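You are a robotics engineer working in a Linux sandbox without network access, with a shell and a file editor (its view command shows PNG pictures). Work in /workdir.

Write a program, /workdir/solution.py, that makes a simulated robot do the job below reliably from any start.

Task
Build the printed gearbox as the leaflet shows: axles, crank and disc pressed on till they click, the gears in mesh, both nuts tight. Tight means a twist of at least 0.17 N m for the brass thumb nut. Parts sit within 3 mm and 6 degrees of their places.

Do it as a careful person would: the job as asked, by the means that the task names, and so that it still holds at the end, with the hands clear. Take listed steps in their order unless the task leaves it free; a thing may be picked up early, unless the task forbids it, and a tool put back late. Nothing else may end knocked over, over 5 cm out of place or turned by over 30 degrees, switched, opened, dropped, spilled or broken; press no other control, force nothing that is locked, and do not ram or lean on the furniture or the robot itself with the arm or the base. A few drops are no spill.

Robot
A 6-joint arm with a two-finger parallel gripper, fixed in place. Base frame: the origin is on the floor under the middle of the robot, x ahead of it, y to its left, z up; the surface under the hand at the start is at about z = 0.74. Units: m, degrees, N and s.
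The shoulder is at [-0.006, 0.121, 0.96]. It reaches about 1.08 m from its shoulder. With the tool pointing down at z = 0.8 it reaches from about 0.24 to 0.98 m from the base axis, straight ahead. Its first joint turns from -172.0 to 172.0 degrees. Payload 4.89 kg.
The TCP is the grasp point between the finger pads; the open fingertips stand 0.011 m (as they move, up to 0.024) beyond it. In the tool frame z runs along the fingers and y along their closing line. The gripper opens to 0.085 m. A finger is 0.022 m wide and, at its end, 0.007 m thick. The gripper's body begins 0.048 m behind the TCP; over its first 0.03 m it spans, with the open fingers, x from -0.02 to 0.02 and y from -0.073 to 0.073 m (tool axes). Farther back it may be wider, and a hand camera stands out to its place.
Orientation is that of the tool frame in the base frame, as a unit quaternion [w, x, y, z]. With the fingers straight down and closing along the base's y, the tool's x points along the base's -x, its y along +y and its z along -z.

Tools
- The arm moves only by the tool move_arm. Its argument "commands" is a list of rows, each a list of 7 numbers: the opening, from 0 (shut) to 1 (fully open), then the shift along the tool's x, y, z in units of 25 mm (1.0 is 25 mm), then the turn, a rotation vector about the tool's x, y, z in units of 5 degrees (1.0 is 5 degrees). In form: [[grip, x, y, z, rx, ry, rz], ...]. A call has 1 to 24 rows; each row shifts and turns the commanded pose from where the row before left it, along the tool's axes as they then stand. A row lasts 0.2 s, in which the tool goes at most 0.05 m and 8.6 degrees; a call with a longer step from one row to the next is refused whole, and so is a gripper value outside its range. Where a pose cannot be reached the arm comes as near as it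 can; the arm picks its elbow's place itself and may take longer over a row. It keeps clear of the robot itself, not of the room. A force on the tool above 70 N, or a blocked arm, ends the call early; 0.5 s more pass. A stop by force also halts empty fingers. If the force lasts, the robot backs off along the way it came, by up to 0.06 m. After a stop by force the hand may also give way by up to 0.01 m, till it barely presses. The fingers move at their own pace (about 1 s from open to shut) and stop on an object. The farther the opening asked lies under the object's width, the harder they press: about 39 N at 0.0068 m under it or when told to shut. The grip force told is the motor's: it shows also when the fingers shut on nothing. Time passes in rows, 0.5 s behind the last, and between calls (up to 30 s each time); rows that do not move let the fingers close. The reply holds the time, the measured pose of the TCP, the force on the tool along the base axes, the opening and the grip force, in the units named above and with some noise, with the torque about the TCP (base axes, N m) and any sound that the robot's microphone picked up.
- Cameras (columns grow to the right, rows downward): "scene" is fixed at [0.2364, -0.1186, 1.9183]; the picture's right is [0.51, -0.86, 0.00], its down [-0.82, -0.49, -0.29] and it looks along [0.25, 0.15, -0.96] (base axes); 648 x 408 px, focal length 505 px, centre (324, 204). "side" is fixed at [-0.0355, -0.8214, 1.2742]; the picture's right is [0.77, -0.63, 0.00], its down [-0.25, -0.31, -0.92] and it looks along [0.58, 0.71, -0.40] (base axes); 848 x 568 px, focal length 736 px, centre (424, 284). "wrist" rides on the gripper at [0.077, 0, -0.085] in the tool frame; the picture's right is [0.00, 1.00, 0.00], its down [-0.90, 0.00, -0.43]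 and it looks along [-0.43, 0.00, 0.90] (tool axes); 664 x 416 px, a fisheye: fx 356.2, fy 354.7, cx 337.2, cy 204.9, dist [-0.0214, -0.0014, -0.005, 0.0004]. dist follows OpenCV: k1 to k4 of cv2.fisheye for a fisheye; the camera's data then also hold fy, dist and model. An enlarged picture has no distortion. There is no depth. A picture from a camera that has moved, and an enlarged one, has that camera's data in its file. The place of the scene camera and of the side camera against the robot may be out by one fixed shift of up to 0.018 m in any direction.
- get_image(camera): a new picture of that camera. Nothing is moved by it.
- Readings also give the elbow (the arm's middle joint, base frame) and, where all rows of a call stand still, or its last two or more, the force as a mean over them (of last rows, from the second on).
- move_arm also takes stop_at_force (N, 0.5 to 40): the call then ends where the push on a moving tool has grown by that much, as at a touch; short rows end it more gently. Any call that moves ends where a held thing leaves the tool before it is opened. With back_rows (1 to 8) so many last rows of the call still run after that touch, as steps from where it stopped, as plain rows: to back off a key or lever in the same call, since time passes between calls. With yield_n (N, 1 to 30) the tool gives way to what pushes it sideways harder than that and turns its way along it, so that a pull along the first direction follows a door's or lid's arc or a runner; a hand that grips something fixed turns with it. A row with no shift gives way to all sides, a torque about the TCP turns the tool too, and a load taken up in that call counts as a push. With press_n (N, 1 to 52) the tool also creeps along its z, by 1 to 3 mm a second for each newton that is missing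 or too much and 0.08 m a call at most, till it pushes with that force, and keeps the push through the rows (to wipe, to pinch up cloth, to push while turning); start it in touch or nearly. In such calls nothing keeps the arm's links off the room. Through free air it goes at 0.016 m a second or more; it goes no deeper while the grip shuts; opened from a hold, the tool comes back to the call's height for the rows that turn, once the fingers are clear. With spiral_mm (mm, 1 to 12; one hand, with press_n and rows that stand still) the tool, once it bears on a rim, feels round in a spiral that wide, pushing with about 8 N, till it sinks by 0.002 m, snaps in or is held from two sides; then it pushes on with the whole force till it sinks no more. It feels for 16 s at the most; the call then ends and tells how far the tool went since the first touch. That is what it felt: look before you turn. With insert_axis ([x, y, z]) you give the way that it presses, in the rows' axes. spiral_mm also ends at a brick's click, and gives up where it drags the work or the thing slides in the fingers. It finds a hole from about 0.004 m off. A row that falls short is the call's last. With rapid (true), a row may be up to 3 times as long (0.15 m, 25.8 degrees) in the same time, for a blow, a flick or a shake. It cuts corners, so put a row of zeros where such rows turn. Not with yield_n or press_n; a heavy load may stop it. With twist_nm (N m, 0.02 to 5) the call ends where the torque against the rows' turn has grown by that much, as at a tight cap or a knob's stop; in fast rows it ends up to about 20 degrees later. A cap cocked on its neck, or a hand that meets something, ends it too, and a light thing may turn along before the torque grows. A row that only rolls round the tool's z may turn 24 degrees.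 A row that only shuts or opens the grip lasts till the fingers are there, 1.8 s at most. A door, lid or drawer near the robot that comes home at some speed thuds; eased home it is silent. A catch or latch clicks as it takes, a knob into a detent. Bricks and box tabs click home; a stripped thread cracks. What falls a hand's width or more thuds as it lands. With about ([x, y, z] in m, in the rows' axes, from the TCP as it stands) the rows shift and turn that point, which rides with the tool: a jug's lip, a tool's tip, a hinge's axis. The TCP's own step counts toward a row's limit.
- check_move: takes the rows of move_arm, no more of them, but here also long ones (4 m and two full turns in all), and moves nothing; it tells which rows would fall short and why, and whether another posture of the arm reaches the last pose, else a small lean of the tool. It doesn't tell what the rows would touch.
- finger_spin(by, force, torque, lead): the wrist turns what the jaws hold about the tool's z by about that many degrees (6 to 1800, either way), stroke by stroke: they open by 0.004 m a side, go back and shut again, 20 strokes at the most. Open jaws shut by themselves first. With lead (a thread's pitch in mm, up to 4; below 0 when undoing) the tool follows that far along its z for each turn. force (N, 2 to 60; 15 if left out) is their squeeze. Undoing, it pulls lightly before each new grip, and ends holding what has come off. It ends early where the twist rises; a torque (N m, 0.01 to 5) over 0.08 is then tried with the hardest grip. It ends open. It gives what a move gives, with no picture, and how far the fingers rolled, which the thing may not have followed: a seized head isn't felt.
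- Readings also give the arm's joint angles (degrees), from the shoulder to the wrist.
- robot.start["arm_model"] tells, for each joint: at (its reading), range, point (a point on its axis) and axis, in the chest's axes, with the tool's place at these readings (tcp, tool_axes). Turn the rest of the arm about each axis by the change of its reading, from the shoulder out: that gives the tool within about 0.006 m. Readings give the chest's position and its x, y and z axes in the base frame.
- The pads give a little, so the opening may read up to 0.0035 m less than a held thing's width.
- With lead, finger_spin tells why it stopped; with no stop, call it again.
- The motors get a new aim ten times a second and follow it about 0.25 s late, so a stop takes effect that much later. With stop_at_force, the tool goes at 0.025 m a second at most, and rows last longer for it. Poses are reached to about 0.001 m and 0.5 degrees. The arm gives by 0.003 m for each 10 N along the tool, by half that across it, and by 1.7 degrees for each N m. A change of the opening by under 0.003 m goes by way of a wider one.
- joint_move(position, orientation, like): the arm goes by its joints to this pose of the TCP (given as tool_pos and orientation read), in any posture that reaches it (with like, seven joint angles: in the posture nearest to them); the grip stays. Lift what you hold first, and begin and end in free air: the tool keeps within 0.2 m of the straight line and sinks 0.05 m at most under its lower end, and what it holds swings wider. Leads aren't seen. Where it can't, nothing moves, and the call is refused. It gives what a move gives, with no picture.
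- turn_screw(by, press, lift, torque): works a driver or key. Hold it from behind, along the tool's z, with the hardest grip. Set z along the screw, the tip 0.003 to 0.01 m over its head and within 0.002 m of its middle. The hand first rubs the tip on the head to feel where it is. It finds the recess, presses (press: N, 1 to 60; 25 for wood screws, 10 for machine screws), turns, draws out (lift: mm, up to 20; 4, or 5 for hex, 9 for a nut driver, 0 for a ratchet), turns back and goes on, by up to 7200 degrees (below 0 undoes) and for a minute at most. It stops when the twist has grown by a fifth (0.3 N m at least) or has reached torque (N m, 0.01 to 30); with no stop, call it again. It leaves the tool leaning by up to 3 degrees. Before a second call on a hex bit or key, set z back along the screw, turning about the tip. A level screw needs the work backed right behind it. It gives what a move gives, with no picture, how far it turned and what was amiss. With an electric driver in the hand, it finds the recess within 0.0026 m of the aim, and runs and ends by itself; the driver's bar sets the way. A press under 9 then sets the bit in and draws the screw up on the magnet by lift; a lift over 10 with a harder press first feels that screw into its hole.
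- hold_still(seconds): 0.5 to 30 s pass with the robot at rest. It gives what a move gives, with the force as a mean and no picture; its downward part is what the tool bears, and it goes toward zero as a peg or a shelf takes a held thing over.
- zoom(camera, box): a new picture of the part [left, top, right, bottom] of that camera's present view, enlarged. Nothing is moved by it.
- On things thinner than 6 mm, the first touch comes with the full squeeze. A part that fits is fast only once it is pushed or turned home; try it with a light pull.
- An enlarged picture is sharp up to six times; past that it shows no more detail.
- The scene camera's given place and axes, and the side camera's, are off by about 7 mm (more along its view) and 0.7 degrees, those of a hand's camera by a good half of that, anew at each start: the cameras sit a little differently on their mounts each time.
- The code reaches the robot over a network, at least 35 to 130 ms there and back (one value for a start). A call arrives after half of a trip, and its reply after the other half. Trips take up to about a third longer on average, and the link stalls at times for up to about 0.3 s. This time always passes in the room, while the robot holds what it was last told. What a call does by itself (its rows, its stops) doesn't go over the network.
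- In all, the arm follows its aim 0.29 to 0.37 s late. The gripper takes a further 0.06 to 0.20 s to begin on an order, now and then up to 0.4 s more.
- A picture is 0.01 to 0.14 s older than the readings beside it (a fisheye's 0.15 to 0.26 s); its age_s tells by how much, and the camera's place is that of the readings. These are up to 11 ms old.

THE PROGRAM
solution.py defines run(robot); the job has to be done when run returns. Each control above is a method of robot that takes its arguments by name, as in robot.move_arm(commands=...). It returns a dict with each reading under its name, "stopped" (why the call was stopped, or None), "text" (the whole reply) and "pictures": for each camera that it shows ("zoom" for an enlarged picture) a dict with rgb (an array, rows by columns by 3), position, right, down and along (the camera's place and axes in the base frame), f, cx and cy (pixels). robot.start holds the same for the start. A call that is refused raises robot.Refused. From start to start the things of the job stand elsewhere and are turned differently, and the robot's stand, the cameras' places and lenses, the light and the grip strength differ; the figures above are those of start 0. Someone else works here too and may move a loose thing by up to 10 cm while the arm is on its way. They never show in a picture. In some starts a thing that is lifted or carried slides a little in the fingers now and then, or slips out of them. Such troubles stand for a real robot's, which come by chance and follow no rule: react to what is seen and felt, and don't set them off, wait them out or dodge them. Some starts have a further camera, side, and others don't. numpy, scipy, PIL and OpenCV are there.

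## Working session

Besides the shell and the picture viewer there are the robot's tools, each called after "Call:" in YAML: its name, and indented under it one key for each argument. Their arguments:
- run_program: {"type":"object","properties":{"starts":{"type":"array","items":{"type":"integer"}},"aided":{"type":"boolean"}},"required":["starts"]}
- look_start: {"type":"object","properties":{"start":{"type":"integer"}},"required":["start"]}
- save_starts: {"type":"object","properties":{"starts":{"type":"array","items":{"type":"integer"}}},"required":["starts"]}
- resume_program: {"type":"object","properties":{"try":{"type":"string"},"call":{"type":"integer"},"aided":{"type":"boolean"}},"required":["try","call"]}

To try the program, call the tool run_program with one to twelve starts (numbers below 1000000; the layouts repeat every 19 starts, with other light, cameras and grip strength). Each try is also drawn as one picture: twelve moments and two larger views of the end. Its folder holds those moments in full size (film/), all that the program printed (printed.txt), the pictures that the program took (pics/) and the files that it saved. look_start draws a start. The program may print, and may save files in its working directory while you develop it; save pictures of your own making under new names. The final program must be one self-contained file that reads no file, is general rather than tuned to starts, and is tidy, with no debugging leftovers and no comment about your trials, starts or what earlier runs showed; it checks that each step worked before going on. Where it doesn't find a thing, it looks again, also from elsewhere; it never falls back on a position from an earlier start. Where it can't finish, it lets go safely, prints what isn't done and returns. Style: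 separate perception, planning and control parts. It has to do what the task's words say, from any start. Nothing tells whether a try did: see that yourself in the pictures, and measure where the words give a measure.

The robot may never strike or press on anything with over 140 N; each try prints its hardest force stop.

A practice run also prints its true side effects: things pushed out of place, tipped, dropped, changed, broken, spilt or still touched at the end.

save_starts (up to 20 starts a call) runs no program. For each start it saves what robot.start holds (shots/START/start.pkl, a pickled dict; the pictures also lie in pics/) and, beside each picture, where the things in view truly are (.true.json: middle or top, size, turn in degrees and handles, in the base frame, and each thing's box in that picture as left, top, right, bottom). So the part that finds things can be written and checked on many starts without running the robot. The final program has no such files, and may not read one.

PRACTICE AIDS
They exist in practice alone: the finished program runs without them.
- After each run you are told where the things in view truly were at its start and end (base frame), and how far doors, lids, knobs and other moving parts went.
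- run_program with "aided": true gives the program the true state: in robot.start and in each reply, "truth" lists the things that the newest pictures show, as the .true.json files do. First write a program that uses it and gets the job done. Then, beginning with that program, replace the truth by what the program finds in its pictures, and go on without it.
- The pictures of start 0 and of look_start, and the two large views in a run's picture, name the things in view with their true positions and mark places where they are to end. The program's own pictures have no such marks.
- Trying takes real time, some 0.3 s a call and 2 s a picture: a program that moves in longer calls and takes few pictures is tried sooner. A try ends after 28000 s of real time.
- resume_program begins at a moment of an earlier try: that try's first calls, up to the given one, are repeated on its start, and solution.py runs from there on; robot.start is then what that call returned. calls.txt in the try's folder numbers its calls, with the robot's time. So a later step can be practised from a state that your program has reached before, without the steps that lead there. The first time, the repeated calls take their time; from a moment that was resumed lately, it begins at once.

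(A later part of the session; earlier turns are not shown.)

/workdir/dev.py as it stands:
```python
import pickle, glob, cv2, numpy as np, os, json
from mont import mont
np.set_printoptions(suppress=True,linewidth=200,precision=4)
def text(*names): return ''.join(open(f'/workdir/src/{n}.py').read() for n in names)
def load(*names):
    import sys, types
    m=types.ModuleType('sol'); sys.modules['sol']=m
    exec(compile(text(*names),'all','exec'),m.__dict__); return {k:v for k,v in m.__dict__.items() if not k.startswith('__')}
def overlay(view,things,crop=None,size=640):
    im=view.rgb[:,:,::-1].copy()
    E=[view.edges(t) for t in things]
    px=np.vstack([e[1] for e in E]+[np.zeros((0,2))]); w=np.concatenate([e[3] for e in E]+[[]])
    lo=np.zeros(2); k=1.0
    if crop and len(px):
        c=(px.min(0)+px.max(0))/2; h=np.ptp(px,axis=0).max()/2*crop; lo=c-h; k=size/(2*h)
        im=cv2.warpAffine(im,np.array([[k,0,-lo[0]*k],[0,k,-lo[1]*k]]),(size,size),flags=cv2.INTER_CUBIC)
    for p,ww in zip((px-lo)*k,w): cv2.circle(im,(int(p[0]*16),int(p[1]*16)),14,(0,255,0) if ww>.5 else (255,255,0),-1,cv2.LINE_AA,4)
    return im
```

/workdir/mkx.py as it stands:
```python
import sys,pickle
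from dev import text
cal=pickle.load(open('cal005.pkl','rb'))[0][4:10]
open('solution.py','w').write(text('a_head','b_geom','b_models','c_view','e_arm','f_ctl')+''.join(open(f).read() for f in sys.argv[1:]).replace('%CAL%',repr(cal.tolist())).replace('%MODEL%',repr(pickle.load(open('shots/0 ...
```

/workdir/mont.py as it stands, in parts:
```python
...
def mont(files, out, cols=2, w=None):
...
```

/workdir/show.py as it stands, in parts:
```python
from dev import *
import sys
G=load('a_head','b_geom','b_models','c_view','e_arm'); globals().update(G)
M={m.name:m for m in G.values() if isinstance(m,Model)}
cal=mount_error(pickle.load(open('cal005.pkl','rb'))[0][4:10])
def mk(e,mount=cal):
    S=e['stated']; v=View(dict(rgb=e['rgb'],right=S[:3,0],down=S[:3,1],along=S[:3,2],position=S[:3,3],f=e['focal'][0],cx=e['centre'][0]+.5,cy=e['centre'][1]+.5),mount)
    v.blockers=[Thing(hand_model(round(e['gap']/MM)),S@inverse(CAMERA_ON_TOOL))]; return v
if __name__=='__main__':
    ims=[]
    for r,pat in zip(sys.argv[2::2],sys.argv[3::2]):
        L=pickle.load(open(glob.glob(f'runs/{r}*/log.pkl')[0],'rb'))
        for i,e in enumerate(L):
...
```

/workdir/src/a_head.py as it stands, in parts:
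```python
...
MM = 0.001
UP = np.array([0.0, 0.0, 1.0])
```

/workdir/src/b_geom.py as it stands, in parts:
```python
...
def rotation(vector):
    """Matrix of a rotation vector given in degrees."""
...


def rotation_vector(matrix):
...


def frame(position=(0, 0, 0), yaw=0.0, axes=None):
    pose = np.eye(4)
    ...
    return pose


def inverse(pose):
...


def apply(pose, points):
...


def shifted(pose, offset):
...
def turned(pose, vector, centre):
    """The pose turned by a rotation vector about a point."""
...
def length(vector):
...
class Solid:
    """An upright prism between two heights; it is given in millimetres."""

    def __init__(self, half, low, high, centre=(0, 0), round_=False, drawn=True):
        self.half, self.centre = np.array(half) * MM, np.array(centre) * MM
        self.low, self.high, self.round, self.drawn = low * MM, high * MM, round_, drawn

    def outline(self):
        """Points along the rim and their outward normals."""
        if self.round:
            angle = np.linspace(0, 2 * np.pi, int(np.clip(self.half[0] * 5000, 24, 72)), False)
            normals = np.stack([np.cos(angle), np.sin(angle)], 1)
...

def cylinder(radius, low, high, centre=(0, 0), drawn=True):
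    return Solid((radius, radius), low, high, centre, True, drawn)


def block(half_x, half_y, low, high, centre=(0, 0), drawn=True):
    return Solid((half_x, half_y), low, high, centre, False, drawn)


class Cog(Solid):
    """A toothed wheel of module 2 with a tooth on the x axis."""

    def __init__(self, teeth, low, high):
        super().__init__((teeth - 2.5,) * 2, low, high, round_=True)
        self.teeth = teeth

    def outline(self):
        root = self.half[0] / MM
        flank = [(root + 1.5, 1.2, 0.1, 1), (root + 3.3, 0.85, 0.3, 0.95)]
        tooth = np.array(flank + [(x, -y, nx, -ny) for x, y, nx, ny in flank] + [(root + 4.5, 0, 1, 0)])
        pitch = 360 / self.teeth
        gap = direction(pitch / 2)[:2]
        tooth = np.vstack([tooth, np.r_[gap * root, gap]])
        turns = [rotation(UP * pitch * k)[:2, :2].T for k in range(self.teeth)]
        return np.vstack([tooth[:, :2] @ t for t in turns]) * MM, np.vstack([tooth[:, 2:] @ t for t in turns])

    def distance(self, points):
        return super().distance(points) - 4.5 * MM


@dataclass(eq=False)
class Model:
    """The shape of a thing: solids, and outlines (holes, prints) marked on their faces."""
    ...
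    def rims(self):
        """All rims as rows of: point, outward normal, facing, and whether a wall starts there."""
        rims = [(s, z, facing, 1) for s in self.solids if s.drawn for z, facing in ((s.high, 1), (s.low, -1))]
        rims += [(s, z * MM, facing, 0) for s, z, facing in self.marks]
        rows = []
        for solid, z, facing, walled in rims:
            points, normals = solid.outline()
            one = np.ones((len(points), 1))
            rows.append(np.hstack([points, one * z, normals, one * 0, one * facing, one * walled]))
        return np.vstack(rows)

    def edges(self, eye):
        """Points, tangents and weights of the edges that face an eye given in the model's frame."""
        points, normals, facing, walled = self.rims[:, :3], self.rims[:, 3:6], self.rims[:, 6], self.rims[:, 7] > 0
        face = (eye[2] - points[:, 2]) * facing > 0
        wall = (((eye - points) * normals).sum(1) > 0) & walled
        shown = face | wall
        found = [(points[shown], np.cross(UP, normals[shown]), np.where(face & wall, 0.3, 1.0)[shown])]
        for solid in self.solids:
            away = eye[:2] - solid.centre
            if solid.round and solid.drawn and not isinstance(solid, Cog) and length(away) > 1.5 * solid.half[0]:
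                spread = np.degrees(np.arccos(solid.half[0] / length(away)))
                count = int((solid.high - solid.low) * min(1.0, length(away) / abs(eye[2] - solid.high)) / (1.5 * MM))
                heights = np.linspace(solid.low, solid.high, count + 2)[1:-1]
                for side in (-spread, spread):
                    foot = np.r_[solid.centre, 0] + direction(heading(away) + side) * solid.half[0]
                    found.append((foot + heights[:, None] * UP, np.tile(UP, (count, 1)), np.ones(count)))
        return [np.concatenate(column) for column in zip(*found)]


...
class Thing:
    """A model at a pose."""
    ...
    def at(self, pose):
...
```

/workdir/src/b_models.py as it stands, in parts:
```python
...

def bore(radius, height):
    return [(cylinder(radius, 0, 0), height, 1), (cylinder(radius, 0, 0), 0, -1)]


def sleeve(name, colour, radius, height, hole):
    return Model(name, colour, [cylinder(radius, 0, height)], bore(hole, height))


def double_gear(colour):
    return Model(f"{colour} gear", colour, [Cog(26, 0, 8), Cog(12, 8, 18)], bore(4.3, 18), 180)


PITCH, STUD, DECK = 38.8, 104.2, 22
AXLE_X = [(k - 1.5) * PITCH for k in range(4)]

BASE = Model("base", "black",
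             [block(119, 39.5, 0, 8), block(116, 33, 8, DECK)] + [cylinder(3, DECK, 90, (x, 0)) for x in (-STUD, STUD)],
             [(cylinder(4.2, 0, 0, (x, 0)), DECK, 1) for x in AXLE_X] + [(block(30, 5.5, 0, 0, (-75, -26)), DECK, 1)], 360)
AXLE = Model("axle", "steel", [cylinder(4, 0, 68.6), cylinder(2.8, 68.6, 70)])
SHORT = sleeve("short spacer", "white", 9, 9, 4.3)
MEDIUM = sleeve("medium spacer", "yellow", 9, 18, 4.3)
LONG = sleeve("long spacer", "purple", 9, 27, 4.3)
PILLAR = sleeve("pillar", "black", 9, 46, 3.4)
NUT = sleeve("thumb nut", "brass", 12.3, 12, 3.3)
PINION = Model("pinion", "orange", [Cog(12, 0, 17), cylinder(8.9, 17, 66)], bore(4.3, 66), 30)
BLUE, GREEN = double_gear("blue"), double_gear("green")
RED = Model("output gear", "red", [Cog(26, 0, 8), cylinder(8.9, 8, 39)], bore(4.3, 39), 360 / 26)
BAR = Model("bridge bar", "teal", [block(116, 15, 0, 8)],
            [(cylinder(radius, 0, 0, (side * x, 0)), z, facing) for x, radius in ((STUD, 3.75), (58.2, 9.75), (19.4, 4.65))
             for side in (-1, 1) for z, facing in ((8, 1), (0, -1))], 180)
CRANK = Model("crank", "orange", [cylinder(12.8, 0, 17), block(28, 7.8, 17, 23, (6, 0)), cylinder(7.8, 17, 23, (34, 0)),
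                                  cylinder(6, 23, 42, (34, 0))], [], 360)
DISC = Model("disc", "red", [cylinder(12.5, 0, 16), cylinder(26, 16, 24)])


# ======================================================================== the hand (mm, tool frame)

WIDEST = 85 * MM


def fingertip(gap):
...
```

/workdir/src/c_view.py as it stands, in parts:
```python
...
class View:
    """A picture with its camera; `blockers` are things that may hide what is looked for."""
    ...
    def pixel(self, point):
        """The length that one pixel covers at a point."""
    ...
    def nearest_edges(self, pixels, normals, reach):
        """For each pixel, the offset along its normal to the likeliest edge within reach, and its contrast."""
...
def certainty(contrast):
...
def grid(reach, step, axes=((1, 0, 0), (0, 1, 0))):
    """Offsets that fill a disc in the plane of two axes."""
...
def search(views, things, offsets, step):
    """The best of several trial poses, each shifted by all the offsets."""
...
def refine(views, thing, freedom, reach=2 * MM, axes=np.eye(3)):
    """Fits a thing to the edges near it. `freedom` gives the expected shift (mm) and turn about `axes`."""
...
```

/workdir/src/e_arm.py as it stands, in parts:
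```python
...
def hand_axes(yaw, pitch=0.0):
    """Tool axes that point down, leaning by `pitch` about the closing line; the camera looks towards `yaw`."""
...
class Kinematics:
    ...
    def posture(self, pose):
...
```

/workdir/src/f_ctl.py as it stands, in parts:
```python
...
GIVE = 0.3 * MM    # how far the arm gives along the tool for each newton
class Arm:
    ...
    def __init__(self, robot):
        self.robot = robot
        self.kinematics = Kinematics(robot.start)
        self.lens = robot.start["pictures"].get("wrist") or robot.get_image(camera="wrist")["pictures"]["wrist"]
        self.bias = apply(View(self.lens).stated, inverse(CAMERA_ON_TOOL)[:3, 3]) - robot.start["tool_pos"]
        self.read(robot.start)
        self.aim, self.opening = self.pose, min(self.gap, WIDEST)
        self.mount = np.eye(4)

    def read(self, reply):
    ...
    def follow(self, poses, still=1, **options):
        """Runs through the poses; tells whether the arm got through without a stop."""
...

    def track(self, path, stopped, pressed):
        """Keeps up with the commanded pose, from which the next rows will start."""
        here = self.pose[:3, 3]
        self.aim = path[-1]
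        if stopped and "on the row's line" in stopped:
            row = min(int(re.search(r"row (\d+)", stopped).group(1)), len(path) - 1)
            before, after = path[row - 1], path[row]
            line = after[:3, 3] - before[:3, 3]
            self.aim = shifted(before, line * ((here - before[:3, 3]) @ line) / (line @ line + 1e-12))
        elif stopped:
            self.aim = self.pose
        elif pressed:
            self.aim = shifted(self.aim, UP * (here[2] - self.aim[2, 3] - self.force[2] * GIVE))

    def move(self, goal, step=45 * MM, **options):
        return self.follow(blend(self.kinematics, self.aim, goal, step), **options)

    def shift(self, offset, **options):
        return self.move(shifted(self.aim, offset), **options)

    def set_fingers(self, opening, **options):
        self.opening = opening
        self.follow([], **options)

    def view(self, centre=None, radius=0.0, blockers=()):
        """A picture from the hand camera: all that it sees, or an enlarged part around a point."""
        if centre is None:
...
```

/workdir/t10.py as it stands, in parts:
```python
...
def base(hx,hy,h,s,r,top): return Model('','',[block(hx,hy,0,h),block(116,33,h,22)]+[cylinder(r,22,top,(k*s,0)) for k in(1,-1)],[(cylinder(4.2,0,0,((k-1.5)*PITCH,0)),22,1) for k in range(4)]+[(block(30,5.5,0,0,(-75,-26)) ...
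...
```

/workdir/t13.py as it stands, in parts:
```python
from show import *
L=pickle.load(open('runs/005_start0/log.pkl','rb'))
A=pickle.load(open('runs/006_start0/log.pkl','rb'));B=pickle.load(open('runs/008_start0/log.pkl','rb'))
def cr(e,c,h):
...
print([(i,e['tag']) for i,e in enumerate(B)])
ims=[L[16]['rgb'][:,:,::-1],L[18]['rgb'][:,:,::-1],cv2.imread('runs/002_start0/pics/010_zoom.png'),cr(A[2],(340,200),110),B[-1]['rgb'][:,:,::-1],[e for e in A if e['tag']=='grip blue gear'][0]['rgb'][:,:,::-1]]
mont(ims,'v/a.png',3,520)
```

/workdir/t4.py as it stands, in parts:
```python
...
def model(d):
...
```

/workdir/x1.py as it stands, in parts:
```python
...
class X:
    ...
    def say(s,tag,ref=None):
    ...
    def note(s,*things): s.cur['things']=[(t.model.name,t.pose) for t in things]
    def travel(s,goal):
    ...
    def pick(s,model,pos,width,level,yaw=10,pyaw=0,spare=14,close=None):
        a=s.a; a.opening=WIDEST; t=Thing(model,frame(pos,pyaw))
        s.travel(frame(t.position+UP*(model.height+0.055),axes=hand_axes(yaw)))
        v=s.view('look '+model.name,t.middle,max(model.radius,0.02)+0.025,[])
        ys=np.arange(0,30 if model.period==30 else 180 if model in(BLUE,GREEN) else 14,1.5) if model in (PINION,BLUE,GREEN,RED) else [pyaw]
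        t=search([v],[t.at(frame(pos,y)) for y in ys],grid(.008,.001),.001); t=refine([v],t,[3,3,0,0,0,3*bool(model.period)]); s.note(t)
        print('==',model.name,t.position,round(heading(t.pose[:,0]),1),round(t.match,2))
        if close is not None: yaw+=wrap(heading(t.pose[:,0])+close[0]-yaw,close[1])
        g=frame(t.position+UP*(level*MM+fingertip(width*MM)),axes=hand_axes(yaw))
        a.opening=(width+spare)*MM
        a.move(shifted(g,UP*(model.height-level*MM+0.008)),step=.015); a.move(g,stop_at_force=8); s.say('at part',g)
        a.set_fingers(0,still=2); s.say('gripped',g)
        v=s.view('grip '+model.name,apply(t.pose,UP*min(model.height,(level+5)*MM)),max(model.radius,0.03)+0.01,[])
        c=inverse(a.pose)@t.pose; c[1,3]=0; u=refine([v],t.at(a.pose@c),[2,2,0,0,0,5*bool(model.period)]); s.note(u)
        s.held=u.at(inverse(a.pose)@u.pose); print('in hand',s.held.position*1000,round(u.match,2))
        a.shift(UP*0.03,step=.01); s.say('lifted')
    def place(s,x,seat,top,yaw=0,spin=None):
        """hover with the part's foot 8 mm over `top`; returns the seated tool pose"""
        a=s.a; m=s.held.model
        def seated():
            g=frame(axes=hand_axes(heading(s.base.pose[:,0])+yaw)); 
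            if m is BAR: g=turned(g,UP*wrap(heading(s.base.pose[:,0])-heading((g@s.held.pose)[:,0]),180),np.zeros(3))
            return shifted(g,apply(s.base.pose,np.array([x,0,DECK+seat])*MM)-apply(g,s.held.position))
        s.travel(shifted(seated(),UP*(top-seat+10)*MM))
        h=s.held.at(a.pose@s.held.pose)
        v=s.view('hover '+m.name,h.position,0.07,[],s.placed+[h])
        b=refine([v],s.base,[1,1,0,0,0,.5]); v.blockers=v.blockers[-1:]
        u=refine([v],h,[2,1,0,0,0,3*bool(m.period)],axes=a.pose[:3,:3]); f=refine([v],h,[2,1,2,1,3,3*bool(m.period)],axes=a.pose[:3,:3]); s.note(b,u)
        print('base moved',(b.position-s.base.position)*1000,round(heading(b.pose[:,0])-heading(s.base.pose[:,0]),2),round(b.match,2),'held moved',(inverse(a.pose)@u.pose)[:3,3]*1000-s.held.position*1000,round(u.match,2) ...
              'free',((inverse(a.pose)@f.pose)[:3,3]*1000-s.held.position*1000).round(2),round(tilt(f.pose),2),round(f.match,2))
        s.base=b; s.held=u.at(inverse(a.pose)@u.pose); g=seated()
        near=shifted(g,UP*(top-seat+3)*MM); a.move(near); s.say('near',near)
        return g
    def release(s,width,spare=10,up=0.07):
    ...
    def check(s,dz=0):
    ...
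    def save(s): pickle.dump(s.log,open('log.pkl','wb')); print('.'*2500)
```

View /workdir/v/a.png

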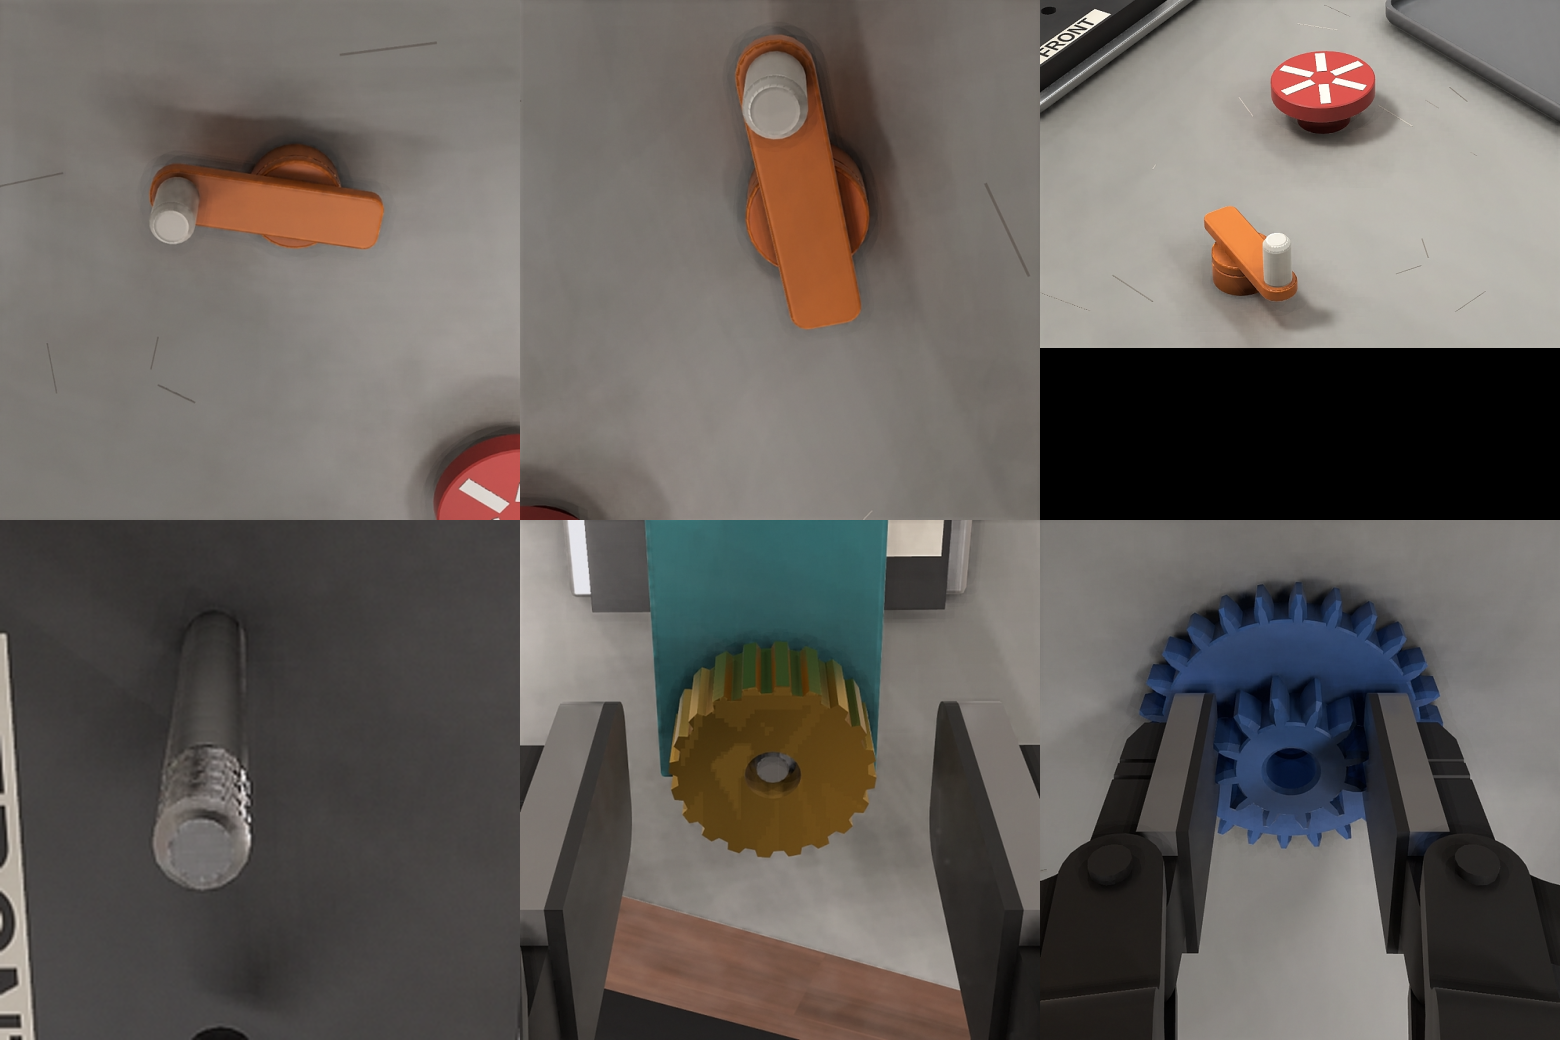

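```bash
cd /workdir && python - <<'E'
s=open('src/b_geom.py').read()
a=s.index("class Cog(Solid)"); b=s.index("@dataclass(eq=False)\nclass Model")
s=s[:a]+'''class Cog(Solid):
    """A toothed wheel of module 2 with a tooth on the x axis; the teeth are bevelled at both faces."""

    def __init__(self, teeth, low, high, shape=(1.25, 0.9, 4.3, 1.5)):
        super().__init__((teeth - 2.5,) * 2, low, high, round_=True)
        self.teeth, self.shape, self.bevel = teeth, shape, shape[3] * MM

    def outline(self):
        root, (wide, narrow, tip, _) = self.half[0] / MM, self.shape
        flank = [(root + 1.5, wide, 0.1, 1), (root + 3.3, narrow, 0.3, 0.95)]
        tooth = np.array(flank + [(x, -y, nx, -ny) for x, y, nx, ny in flank] + [(root + tip, 0, 1, 0)])
        turns = [rotation(UP * 360 / self.teeth * k)[:2, :2].T for k in range(self.teeth)]
        return np.vstack([tooth[:, :2] @ t for t in turns]) * MM, np.vstack([tooth[:, 2:] @ t for t in turns])

    def distance(self, points):
        return super().distance(points) - 4.5 * MM


'''+s[b:]
s=s.replace('''    """An upright prism between two heights; it is given in millimetres."""
''','''    """An upright prism between two heights; it is given in millimetres."""
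    bevel = 0.0
''')
s=s.replace("((s.high, 1), (s.low, -1))]","((s.high - s.bevel, 1), (s.low + s.bevel, -1))]")
open('src/b_geom.py','w').write(s)
E
cat > t14.py <<'E'
from show import *
L=pickle.load(open('runs/005_start0/log.pkl','rb'))
A=pickle.load(open('runs/006_start0/log.pkl','rb'))+pickle.load(open('runs/008_start0/log.pkl','rb'))
def score(v,t,s):
    P,px,n,w=v.edges(t);k=v.pixel(t.middle);o,c=v.nearest_edges(px,n,max(2,3*s/k))
    return (w*certainty(c)*np.exp(-(o*k/s)**2)).sum()/w.sum()
def tube(r,h,b): return Model('','',[cylinder(r,0,h)],bore(b,h))
def double(h0,h,b,*sh): return Model('','',[Cog(26,0,h0,sh[:4]),Cog(12,h0,h,sh[:4])],bore(b,h)+[(cylinder(sh[4],0,0),h,1),(cylinder(sh[5],0,0),h0,1)],180)
def tall(n,h0,r,h,b,*sh): return Model('','',[Cog(n,0,h0,sh),cylinder(r,h0,h)],bore(b,h),360/n)
def crank(r,h0,h1,w,x0,hx,hr,h2): return Model('','',[cylinder(r,0,h0),block((hx-x0)/2,w,h0,h1,((x0+hx)/2,0)),cylinder(w,h0,h1,(hx,0)),cylinder(hr,h1,h2,(hx,0))],[],360)
def axle(r,c,rt,h): return Model('','',[cylinder(r,0,h-c),cylinder(rt,h-c,h)],[])
def get(n): return [(mk(e),e['things'][0][1]) for e in A if e['tag'] in('look '+n,'grip '+n)]
Z=.7392
sh=[1.25,.9,4.3,1.5]
jobs=[('short spacer',tube,[8.8,9,4.3]),('medium spacer',tube,[8.8,18,4.3]),('long spacer',tube,[8.8,27,4.3]),('pillar',tube,[8.8,46,3.4]),('thumb nut',tube,[12,12,3.2]),
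('axle',axle,[4,1.4,2.8,70]),('blue gear',double,[8,18,4.3]+sh+[9.5,23.5]),('pinion',lambda *a:tall(12,*a),[17,8.8,66,4.3]+sh),('output gear',lambda *a:tall(26,*a),[8,8.8,39,4.3]+sh),('crank',crank,[12.8,17,23,7.8,-22,34,6,42])]
ims=[]
for name,mkm,p in jobs:
    p=np.array(p,float); m=mkm(*p); fr=[3,3,0,0,0,3 if m.period else 0]
    if name=='crank':
        V=[[View(L[i],cal) for i in (16,18)]]; T=[search(V[0],[Thing(m,frame((.3155,-.27,Z),y)) for y in range(-105,-85,2)],grid(.008,.001),.001)]
    else:
        D=get(name)[:4]; V=[[v] for v,_ in D]; T=[Thing(m,q) for _,q in D]
    T=[refine(v,t,fr) for v,t in zip(V,T)]
    f=lambda T,s:np.mean([score(u,t,s*MM) for v,t in zip(V,T) for u in v])
    for st,s in ((.8,.6),(.4,.4),(.2,.3),(.1,.2)):
        best=f(T,s)
        for i in range(len(p)):
            for d in (st,-st):
                while True:
                    q=p.copy();q[i]+=d;m=mkm(*q);U=[refine(v,Thing(m,t.pose),fr,.8*MM) for v,t in zip(V,T)]
                    sc=f(U,s)
                    if sc>best+1e-3: best,p,T=sc,q,U
                    else: break
    print(name,p.round(2),round(best,2),[round(t.match,2) for t in T],'free dz',[round((refine(v,t,[3,3,3,0,0,fr[5]],1*MM).position-t.position)[2]*1000,1) for v,t in zip(V,T)],T[0].position,flush=True)
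    ims.append(overlay(V[min(1,len(V)-1)][-1],[T[min(1,len(V)-1)]],1.15,390))
mont(ims[2:],'v/a.png',4)
E
time python t14.py
```

```text
short spacer [9.  8.  4.3] 0.79 [np.float64(0.95), np.float64(0.9), np.float64(0.96), np.float64(0.93)] free dz [np.float64(0.2), np.float64(-0.0), np.float64(0.4), np.float64(-0.3)] [0.5252 0.1044 0.7392]
medium spacer [ 8.8 18.   5.1] 0.75 [np.float64(0.97), np.float64(0.9), np.float64(0.93), np.float64(0.91)] free dz [np.float64(0.6), np.float64(-0.5), np.float64(0.6), np.float64(-0.1)] [0.4246 0.0905 0.7392]
long spacer [ 9.  26.1  4.3] 0.81 [np.float64(0.97), np.float64(0.92)] free dz [np.float64(-0.1), np.float64(0.5)] [0.7019 0.1048 0.7392]
pillar [ 9.  45.2  3.4] 0.75 [np.float64(0.96), np.float64(0.96), np.float64(0.94), np.float64(0.91)] free dz [np.float64(0.0), np.float64(-0.0), np.float64(-0.2), np.float64(-0.1)] [0.6538 0.4875 0.7392]
thumb nut [12.4 11.3  3.4] 0.65 [np.float64(0.79), np.float64(0.77)] free dz [np.float64(0.2), np.float64(-0.4)] [0.7925 0.2394 0.7392]
axle [ 4.   3.   2.9 69.5] 0.56 [np.float64(0.74), np.float64(0.75), np.float64(0.76), np.float64(0.68)] free dz [np.float64(-0.9), np.float64(0.4), np.float64(-0.8), np.float64(1.5)] [0.6663 0.2158 0.7452]
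blue gear [ 9.2  18.    4.3   1.45  0.9   4.4   1.7   9.8  23.3 ] 0.59 [np.float64(0.74), np.float64(0.76)] free dz [np.float64(0.2), np.float64(-0.2)] [ 0.6734 -0.4985  0.7392]
pinion [18.7   8.9  65.    4.1   1.45  0.9   4.4   1.5 ] 0.66 [np.float64(0.86), np.float64(0.87)] free dz [np.float64(0.6), np.float64(-0.0)] [0.688  0.0142 0.7392]
output gear [ 8.9   8.9  38.1   4.1   1.45  0.9   4.4   1.5 ] 0.74 [np.float64(0.92), np.float64(0.91), np.float64(0.94), np.float64(0.89)] free dz [np.float64(-0.0), np.float64(-0.1), np.float64(0.2), np.float64(-0.2)] [ 0.5858 -0.2693  0.7452]
crank [ 13.   14.9  20.9   7.7 -23.6  33.2   6.   38.5] 0.61 [np.float64(0.82)] free dz [np.float64(-0.1)] [ 0.3185 -0.271   0.7392]
real	0m37.692s
user	0m37.043s
sys	0m0.864s
```

View /workdir/v/a.png

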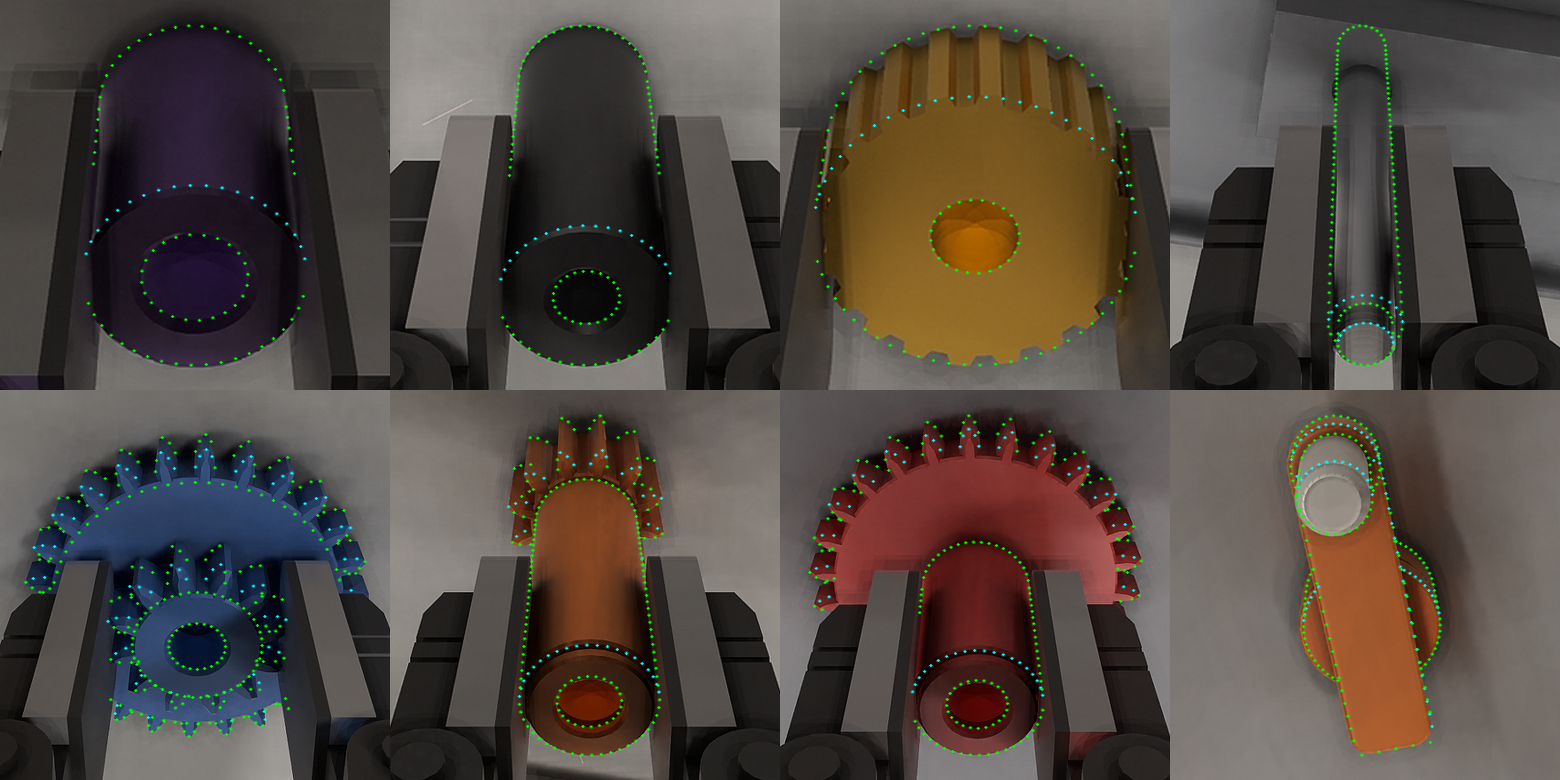

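```bash
cd /workdir && python - <<'E'
s=open('src/b_geom.py').read()
a=s.index("class Cog(Solid)"); b=s.index("@dataclass(eq=False)\nclass Model")
s=s[:a]+'''class Cog(Solid):
    """A toothed wheel of module 2 with a tooth on the x axis."""

    def __init__(self, teeth, low, high):
        super().__init__((teeth - 2.5,) * 2, low, high, round_=True, bevels=(1.5, 1.5))
        self.teeth = teeth

    def outline(self):
        root = self.half[0] / MM
        flank = [(root + 1.5, 1.45, 0.1, 1), (root + 3.3, 0.9, 0.3, 0.95)]
        tooth = np.array(flank + [(x, -y, nx, -ny) for x, y, nx, ny in flank] + [(root + 4.4, 0, 1, 0)])
        turns = [rotation(UP * 360 / self.teeth * k)[:2, :2].T for k in range(self.teeth)]
        return np.vstack([tooth[:, :2] @ t for t in turns]) * MM, np.vstack([tooth[:, 2:] @ t for t in turns])

    def distance(self, points):
        return super().distance(points) - 4.5 * MM


'''+s[b:]
s=s.replace('''    bevel = 0.0
''','')
s=s.replace('''centre=(0, 0), round_=False, drawn=True):
        self.half, self.centre = np.array(half) * MM, np.array(centre) * MM
        self.low, self.high, self.round, self.drawn = low * MM, high * MM, round_, drawn''','''centre=(0, 0), round_=False, bevels=(0, 0)):
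        self.half, self.centre = np.array(half) * MM, np.array(centre) * MM
        self.low, self.high, self.round, self.bevels = low * MM, high * MM, round_, np.array(bevels) * MM''')
s=s.replace('''def cylinder(radius, low, high, centre=(0, 0), drawn=True):
    return Solid((radius, radius), low, high, centre, True, drawn)''','''def cylinder(radius, low=0, high=0, centre=(0, 0), bevels=(0, 0)):
    return Solid((radius, radius), low, high, centre, True, bevels)''')
s=s.replace('''def block(half_x, half_y, low, high, centre=(0, 0), drawn=True):
    return Solid((half_x, half_y), low, high, centre, False, drawn)''','''def block(half_x, half_y, low=0, high=0, centre=(0, 0)):
    return Solid((half_x, half_y), low, high, centre)''')
s=s.replace("for s in self.solids if s.drawn for z, facing in ((s.high - s.bevel, 1), (s.low + s.bevel, -1))]","for s in self.solids\n                for z, facing in ((s.low + s.bevels[0], -1), (s.high - s.bevels[1], 1))]").replace("solid.round and solid.drawn and","solid.round and")
open('src/b_geom.py','w').write(s)
s=open('src/b_models.py').read()
a=s.index("def bore"); b=s.index("# ======================================================================== the hand")
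s=s[:a]+'''def bore(radius, height):
    return [(cylinder(radius), height, 1), (cylinder(radius), 0, -1)]


def sleeve(name, colour, height, hole):
    return Model(name, colour, [cylinder(9, 0, height, bevels=(0.5, 0.5))], bore(hole, height))


def double_gear(colour):
    faces = [(cylinder(9.7), 18, 1), (cylinder(23.4), 9, 1), (cylinder(23.4), 0, -1)]
    return Model(f"{colour} gear", colour, [Cog(26, 0, 9), Cog(12, 9, 18)], bore(4.3, 18) + faces, 180)


def gear_with_tube(name, colour, teeth, wheel, height):
    return Model(name, colour, [Cog(teeth, 0, wheel), cylinder(8.9, wheel, height, bevels=(0, 0.9))], bore(4.2, height), 360 / teeth)


PITCH, STUD, DECK = 38.8, 104.2, 22
AXLE_X = [(k - 1.5) * PITCH for k in range(4)]

BASE = Model("base", "black",
             [block(119, 39.5, 0, 8), block(116, 33, 8, DECK)]
             + [cylinder(3, DECK, 90, (x, 0), bevels=(0, 1)) for x in (-STUD, STUD)],
             [(cylinder(4.2, centre=(x, 0)), DECK, 1) for x in AXLE_X] + [(block(30, 5.5, centre=(-75, -26)), DECK, 1)], 360)
AXLE = Model("axle", "steel", [cylinder(4, 0, 70, bevels=(1.4, 1.4))], bore(2.8, 70))
SHORT = sleeve("short spacer", "white", 9, 4.4)
MEDIUM = sleeve("medium spacer", "yellow", 18, 4.4)
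LONG = sleeve("long spacer", "purple", 27, 4.4)
PILLAR = sleeve("pillar", "black", 46, 3.5)
NUT = Model("thumb nut", "brass", [cylinder(12.3, 0, 11.5)], bore(3.4, 11.5))
PINION = gear_with_tube("pinion", "orange", 12, 18, 66)
BLUE, GREEN = double_gear("blue"), double_gear("green")
RED = gear_with_tube("output gear", "red", 26, 9, 39)
BAR = Model("bridge bar", "teal", [block(116, 15, 0, 8)],
            [(cylinder(radius, centre=(side * x, 0)), z, facing) for x, radius in ((STUD, 3.75), (58.2, 9.75), (19.4, 4.65))
             for side in (-1, 1) for z, facing in ((8, 1), (0, -1))], 180)
CRANK = Model("crank", "orange", [cylinder(13, 0, 15), block(28.4, 7.7, 15, 21, (4.8, 0)), cylinder(7.7, 15, 21, (33.2, 0)),
                                  cylinder(6, 21, 40, (33.2, 0), bevels=(0, 1.3))], [], 360)
DISC = Model("disc", "red", [cylinder(13, 0, 15), cylinder(26, 15, 24)])


'''+s[b:]
open('src/b_models.py','w').write(s)
s=open('src/f_ctl.py').read()
a=s.index("    def track(self"); b=s.index("    def move(self")
s=s[:a]+'''    def track(self, path, stopped, pressed):
        """Keeps up with the commanded pose, from which the next rows will start."""
        here = self.pose[:3, 3]
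        strides = length(np.diff([pose[:3, 3] for pose in path], axis=0))
        self.aim = path[-1]
        self.doubt += (0.003 * strides.sum()) ** 2
        if stopped and "on the row's line" in stopped:
            row = min(int(re.search(r"row (\\d+)", stopped).group(1)), len(path) - 1)
            before, line = path[row - 1], path[row][:3, 3] - path[row - 1][:3, 3]
            self.aim = shifted(before, line * ((here - before[:3, 3]) @ line) / (line @ line + 1e-12))
        elif stopped or "out of reach" in self.reply["text"]:
            self.lose_track()
        elif pressed:
            self.aim = shifted(self.aim, UP * (here[2] - self.aim[2, 3] - self.force[2] * GIVE))
            self.doubt += (0.5 * MM) ** 2
        elif strides.sum() > 2 * MM and length(self.force) < 2:
            scatter = (0.5 * MM if strides.max() < 6 * MM else 1.4 * MM) ** 2
            gain = self.doubt / (self.doubt + scatter)
            self.aim = shifted(self.aim, gain * (here - self.aim[:3, 3]))
            self.aim = turned(self.aim, 0.3 * rotation_vector(self.pose @ inverse(self.aim)), self.aim[:3, 3])
            self.doubt *= 1 - gain

    def lose_track(self):
        self.aim, self.doubt = self.pose, MM ** 2

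'''+s[b:]
s=s.replace("        self.aim, self.opening = self.pose, min(self.gap, WIDEST)\n","        self.lose_track()\n        self.opening = min(self.gap, WIDEST)\n")
open('src/f_ctl.py','w').write(s)
s=open('x1.py').read()
s=s.replace("near=shifted(g,UP*(top-seat+3)*MM); a.move(near);","a.move(shifted(g,UP*(top-seat+6)*MM),step=.003); near=shifted(g,UP*(top-seat+2.5)*MM); a.move(near,step=.002);")
s=s.replace("ys=np.arange(0,30 if","ys=pyaw+np.arange(-8,8,2) if model is CRANK else np.arange(0,30 if").replace("if model in (PINION,BLUE,GREEN,RED) else [pyaw]","if model in (PINION,BLUE,GREEN,RED) else [pyaw]")
s=s.replace("t=search([v],[t.at(frame(pos,y)) for y in ys],grid(.008,.001),.001);","t=search([v],[t.at(frame(pos,y)) for y in ys],grid(.008,.001),.001); assert refine([v],t,[3,3,0,0,0,3*bool(model.period)]).match>.4;")
open('x1.py','w').write(s)
E
cat > x4run.py <<'E'
def run(robot):
    s=X(robot); a=s.a
    def fit(x,seat,top,w,yaw=0,check=True):
        g=s.place(x,seat,top,yaw)
        a.move(shifted(g,UP*(top-8-seat)*MM),step=.002,stop_at_force=5); s.say('on',shifted(g,UP*(top-8-seat)*MM))
        for k in range(2):
            if a.reply['stopped'] and a.pose[2,3]-g[2,3]>0.003:
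                a.follow([],still=2,press_n=8,spiral_mm=3); s.say('spiral',g)
            a.move(shifted(g,-UP*.002),step=.005,stop_at_force=9); s.say('down',g)
            if a.pose[2,3]-g[2,3]<0.003: break
        if check: s.release(w); s.check()
        return g
    try:
        for k,y in ((0,.2155),(3,.275)):
            s.pick(AXLE,(.666,y,Z+.006),8,45); g=fit(AXLE_X[k],-14,0,8,check=False)
            a.follow([],still=3,press_n=15); s.say('press',g); a.shift(UP*a.force[2]*GIVE); s.release(8)
        s.pick(LONG,(.703,.104,Z),18,13); fit(AXLE_X[3],0,56,18)
        s.pick(PINION,(.689,.014,Z),17.8,46); fit(AXLE_X[0],0,56,17.8)
        s.pick(RED,(.586,-.27,Z+.006),17.8,20); fit(AXLE_X[3],27,56,17.8)
        for p,x in (((.654,.487,Z),-STUD),((.57,.525,Z),STUD)):
            s.pick(PILLAR,p,18,35); fit(x,0,68,18)
        s.pick(BAR,(.694,-.274,Z+.018),30,-4,yaw=-80,pyaw=-88,close=(0,180)); fit(0,46,68,30)
        for p,x in (((.7925,.2393,Z),-STUD),((.4904,.4729,Z),STUD)):
            s.pick(NUT,p,24.6,2); g=s.place(x,54,68)
            a.move(shifted(g,-UP*.002),step=.002,stop_at_force=4); s.say('touch',g)
            if x>0: a.follow([],still=2,press_n=5,spiral_mm=2); s.say('spiral',g)
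            for k in range(3):
                a.read(robot.finger_spin(by=1800 if x>0 else 1080,lead=1.0,torque=0.25 if x<0 else 0.3)); a.lose_track(); s.say('spin',g)
                t=s.held.at(s.base.pose@frame((x*MM,0,.077))); v=s.view('nut',t.middle,0.03,[])
                u=refine([v],t,[.3,.3,3,0,0,0],3*MM); s.note(u); print('nut at',apply(inverse(s.base.pose),u.position)*1000,round(u.match,2))
                if a.reply['stopped'] or 'twist' in a.reply['text']: break
            a.opening=a.gap
            if x<0:
                a.set_fingers(0,still=2)
                a.move(turned(a.aim,-UP*24,a.aim[:3,3]),twist_nm=0.2); s.say('tried',g)
                a.set_fingers(.04,still=2)
            a.shift(UP*.06)
        for m,p,w,lev,x,kw in ((DISC,(.4194,-.1948,Z),52,12,AXLE_X[3],{}),(CRANK,(.3185,-.271,Z),26,2,AXLE_X[0],dict(yaw=-60,pyaw=-97,close=(180,360)))):
            if m is CRANK: kw=dict(yaw=60,pyaw=-97,close=(180,360))
            s.pick(m,p,w,lev,**kw); g=s.place(x,55,66,yaw=0 if m is DISC else 180-360*0)
            a.move(shifted(g,-UP*.002),step=.002,stop_at_force=5); s.say('touch',g)
            if a.pose[2,3]-g[2,3]>0.008: a.follow([],still=2,press_n=8,spiral_mm=3); s.say('spiral',g)
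            for f in (8,14,20,26):
                a.follow([],still=5,press_n=f); s.say(f'press {f}',g)
            a.shift(UP*a.force[2]*GIVE); s.say('eased',g); a.shift(UP*.002); s.say('pull',g); a.shift(-UP*.002)
            s.release(w); s.check()
    except Exception:
        import traceback; print(traceback.format_exc())
    s.travel(frame((.5,0,.95),axes=hand_axes(0)))
    O=a.kinematics.origin*[1,1,0]
    for z in (.765,.80,.83,.87,.95):
        for pitch in (0,15,30,-15):
            out=[]
            for yaw in (-20,70,-110,140):
                P=[frame(O+(r,0,z),axes=hand_axes(yaw,pitch*(1 if yaw!=140 else -1))) for r in np.arange(.38,.155,-.01)]
                path=[a.aim]+P; st=[inverse(p)@q for p,q in zip(path,path[1:])]
                t=robot.check_move(commands=[[1,*(q[:3,3]/.025).tolist(),*(rotation_vector(q)/5).tolist()] for q in st])['text']
                m=re.search(r'rows? (\d+)',t); k=int(m.group(1))-1 if m else 22; po=a.kinematics.posture(P[k]); out.append((round(.38-k*.01,2),round(float(po.stretch),2)))
            print(z,pitch,out)
    print(t)
    s.save()
E
python mkx.py x1.py x4run.py && python -c "import solution"
```

```text
(no output)
```

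Call:
run_program:
  starts: [0]
  aided: true

```text
start 0: the program ran to its end; ended at 467 s after 245 calls; force stops 0; side effects: none; picture: runs/009_start0/film.png
truly, at the start (base frame, m): gearbox base middle [0.403, -0.026, 0.785], turned 21.0 degrees; short spacer middle [0.369, 0.182, 0.744], turned 33.0 degrees; medium spacer middle [0.342, 0.268, 0.749], turned -43.0 degrees; long spacer middle [0.703, 0.104, 0.753], turned 81.0 degrees; medium spacer middle [0.425, 0.09, 0.749], turned 151.0 degrees; short spacer middle [0.526, 0.104, 0.744], turned -123.0 degrees; orange tall pinion middle [0.689, 0.014, 0.773], turned 88.0 degrees; blue double gear middle [0.674, -0.499, 0.749], turned 120.0 degrees; green double gear middle [0.692, -0.065, 0.749], turned -59.0 degrees; red output gear middle [0.587, -0.27, 0.765], turned -106.0 degrees; bridge bar middle [0.695, -0.274, 0.762], turned -88.0 degrees; bridge pillar middle [0.654, 0.487, 0.763], turned 56.0 degrees; bridge pillar middle [0.57, 0.525, 0.763], turned -86.0 degrees; steel axle middle [0.666, 0.395, 0.781], turned -90.0 degrees; steel axle middle [0.666, 0.335, 0.781], turned -90.0 degrees; steel axle middle [0.666, 0.275, 0.781], turned -90.0 degrees
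truly, at the end (base frame, m): gearbox base middle [0.402, -0.024, 0.785], turned 20.0 degrees; short spacer middle [0.369, 0.182, 0.744], turned 33.0 degrees; medium spacer middle [0.342, 0.268, 0.749], turned -43.0 degrees; long spacer middle [0.456, -0.004, 0.775], turned 92.0 degrees; medium spacer middle [0.425, 0.09, 0.749], turned 151.0 degrees; short spacer middle [0.526, 0.104, 0.744], turned -123.0 degrees; orange tall pinion middle [0.347, -0.045, 0.795], turned 96.0 degrees; blue double gear middle [0.674, -0.499, 0.749], turned 120.0 degrees; green double gear middle [0.692, -0.065, 0.749], turned -59.0 degrees; red output gear middle [0.457, -0.005, 0.808], turned -97.0 degrees; bridge bar middle [0.401, -0.025, 0.812], turned 20.0 degrees; bridge pillar middle [0.304, -0.06, 0.785], turned 66.0 degrees; bridge pillar middle [0.5, 0.011, 0.785], turned -76.0 degrees; steel axle middle [0.666, 0.395, 0.781], turned -90.0 degrees; steel axle middle [0.666, 0.335, 0.781], turned -90.0 degrees; steel axle middle [0.456, -0.004, 0.783], turned -81.0 degrees
.................................................................................................................................................................................................................................................................................................................................................................................................................................................................................................................................................................................................................................................................................................................................................................................................................................................................................................................................................................................................................................................................................................................................................................................................................................................................................................................................................................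..................................................................................................................................................................................................................................................................................................................................................................................................................................................................................................................................................................................................................................................................................................................................................................................................................................................................................................................................................................................................................................................................................................................................................................................................................................
```

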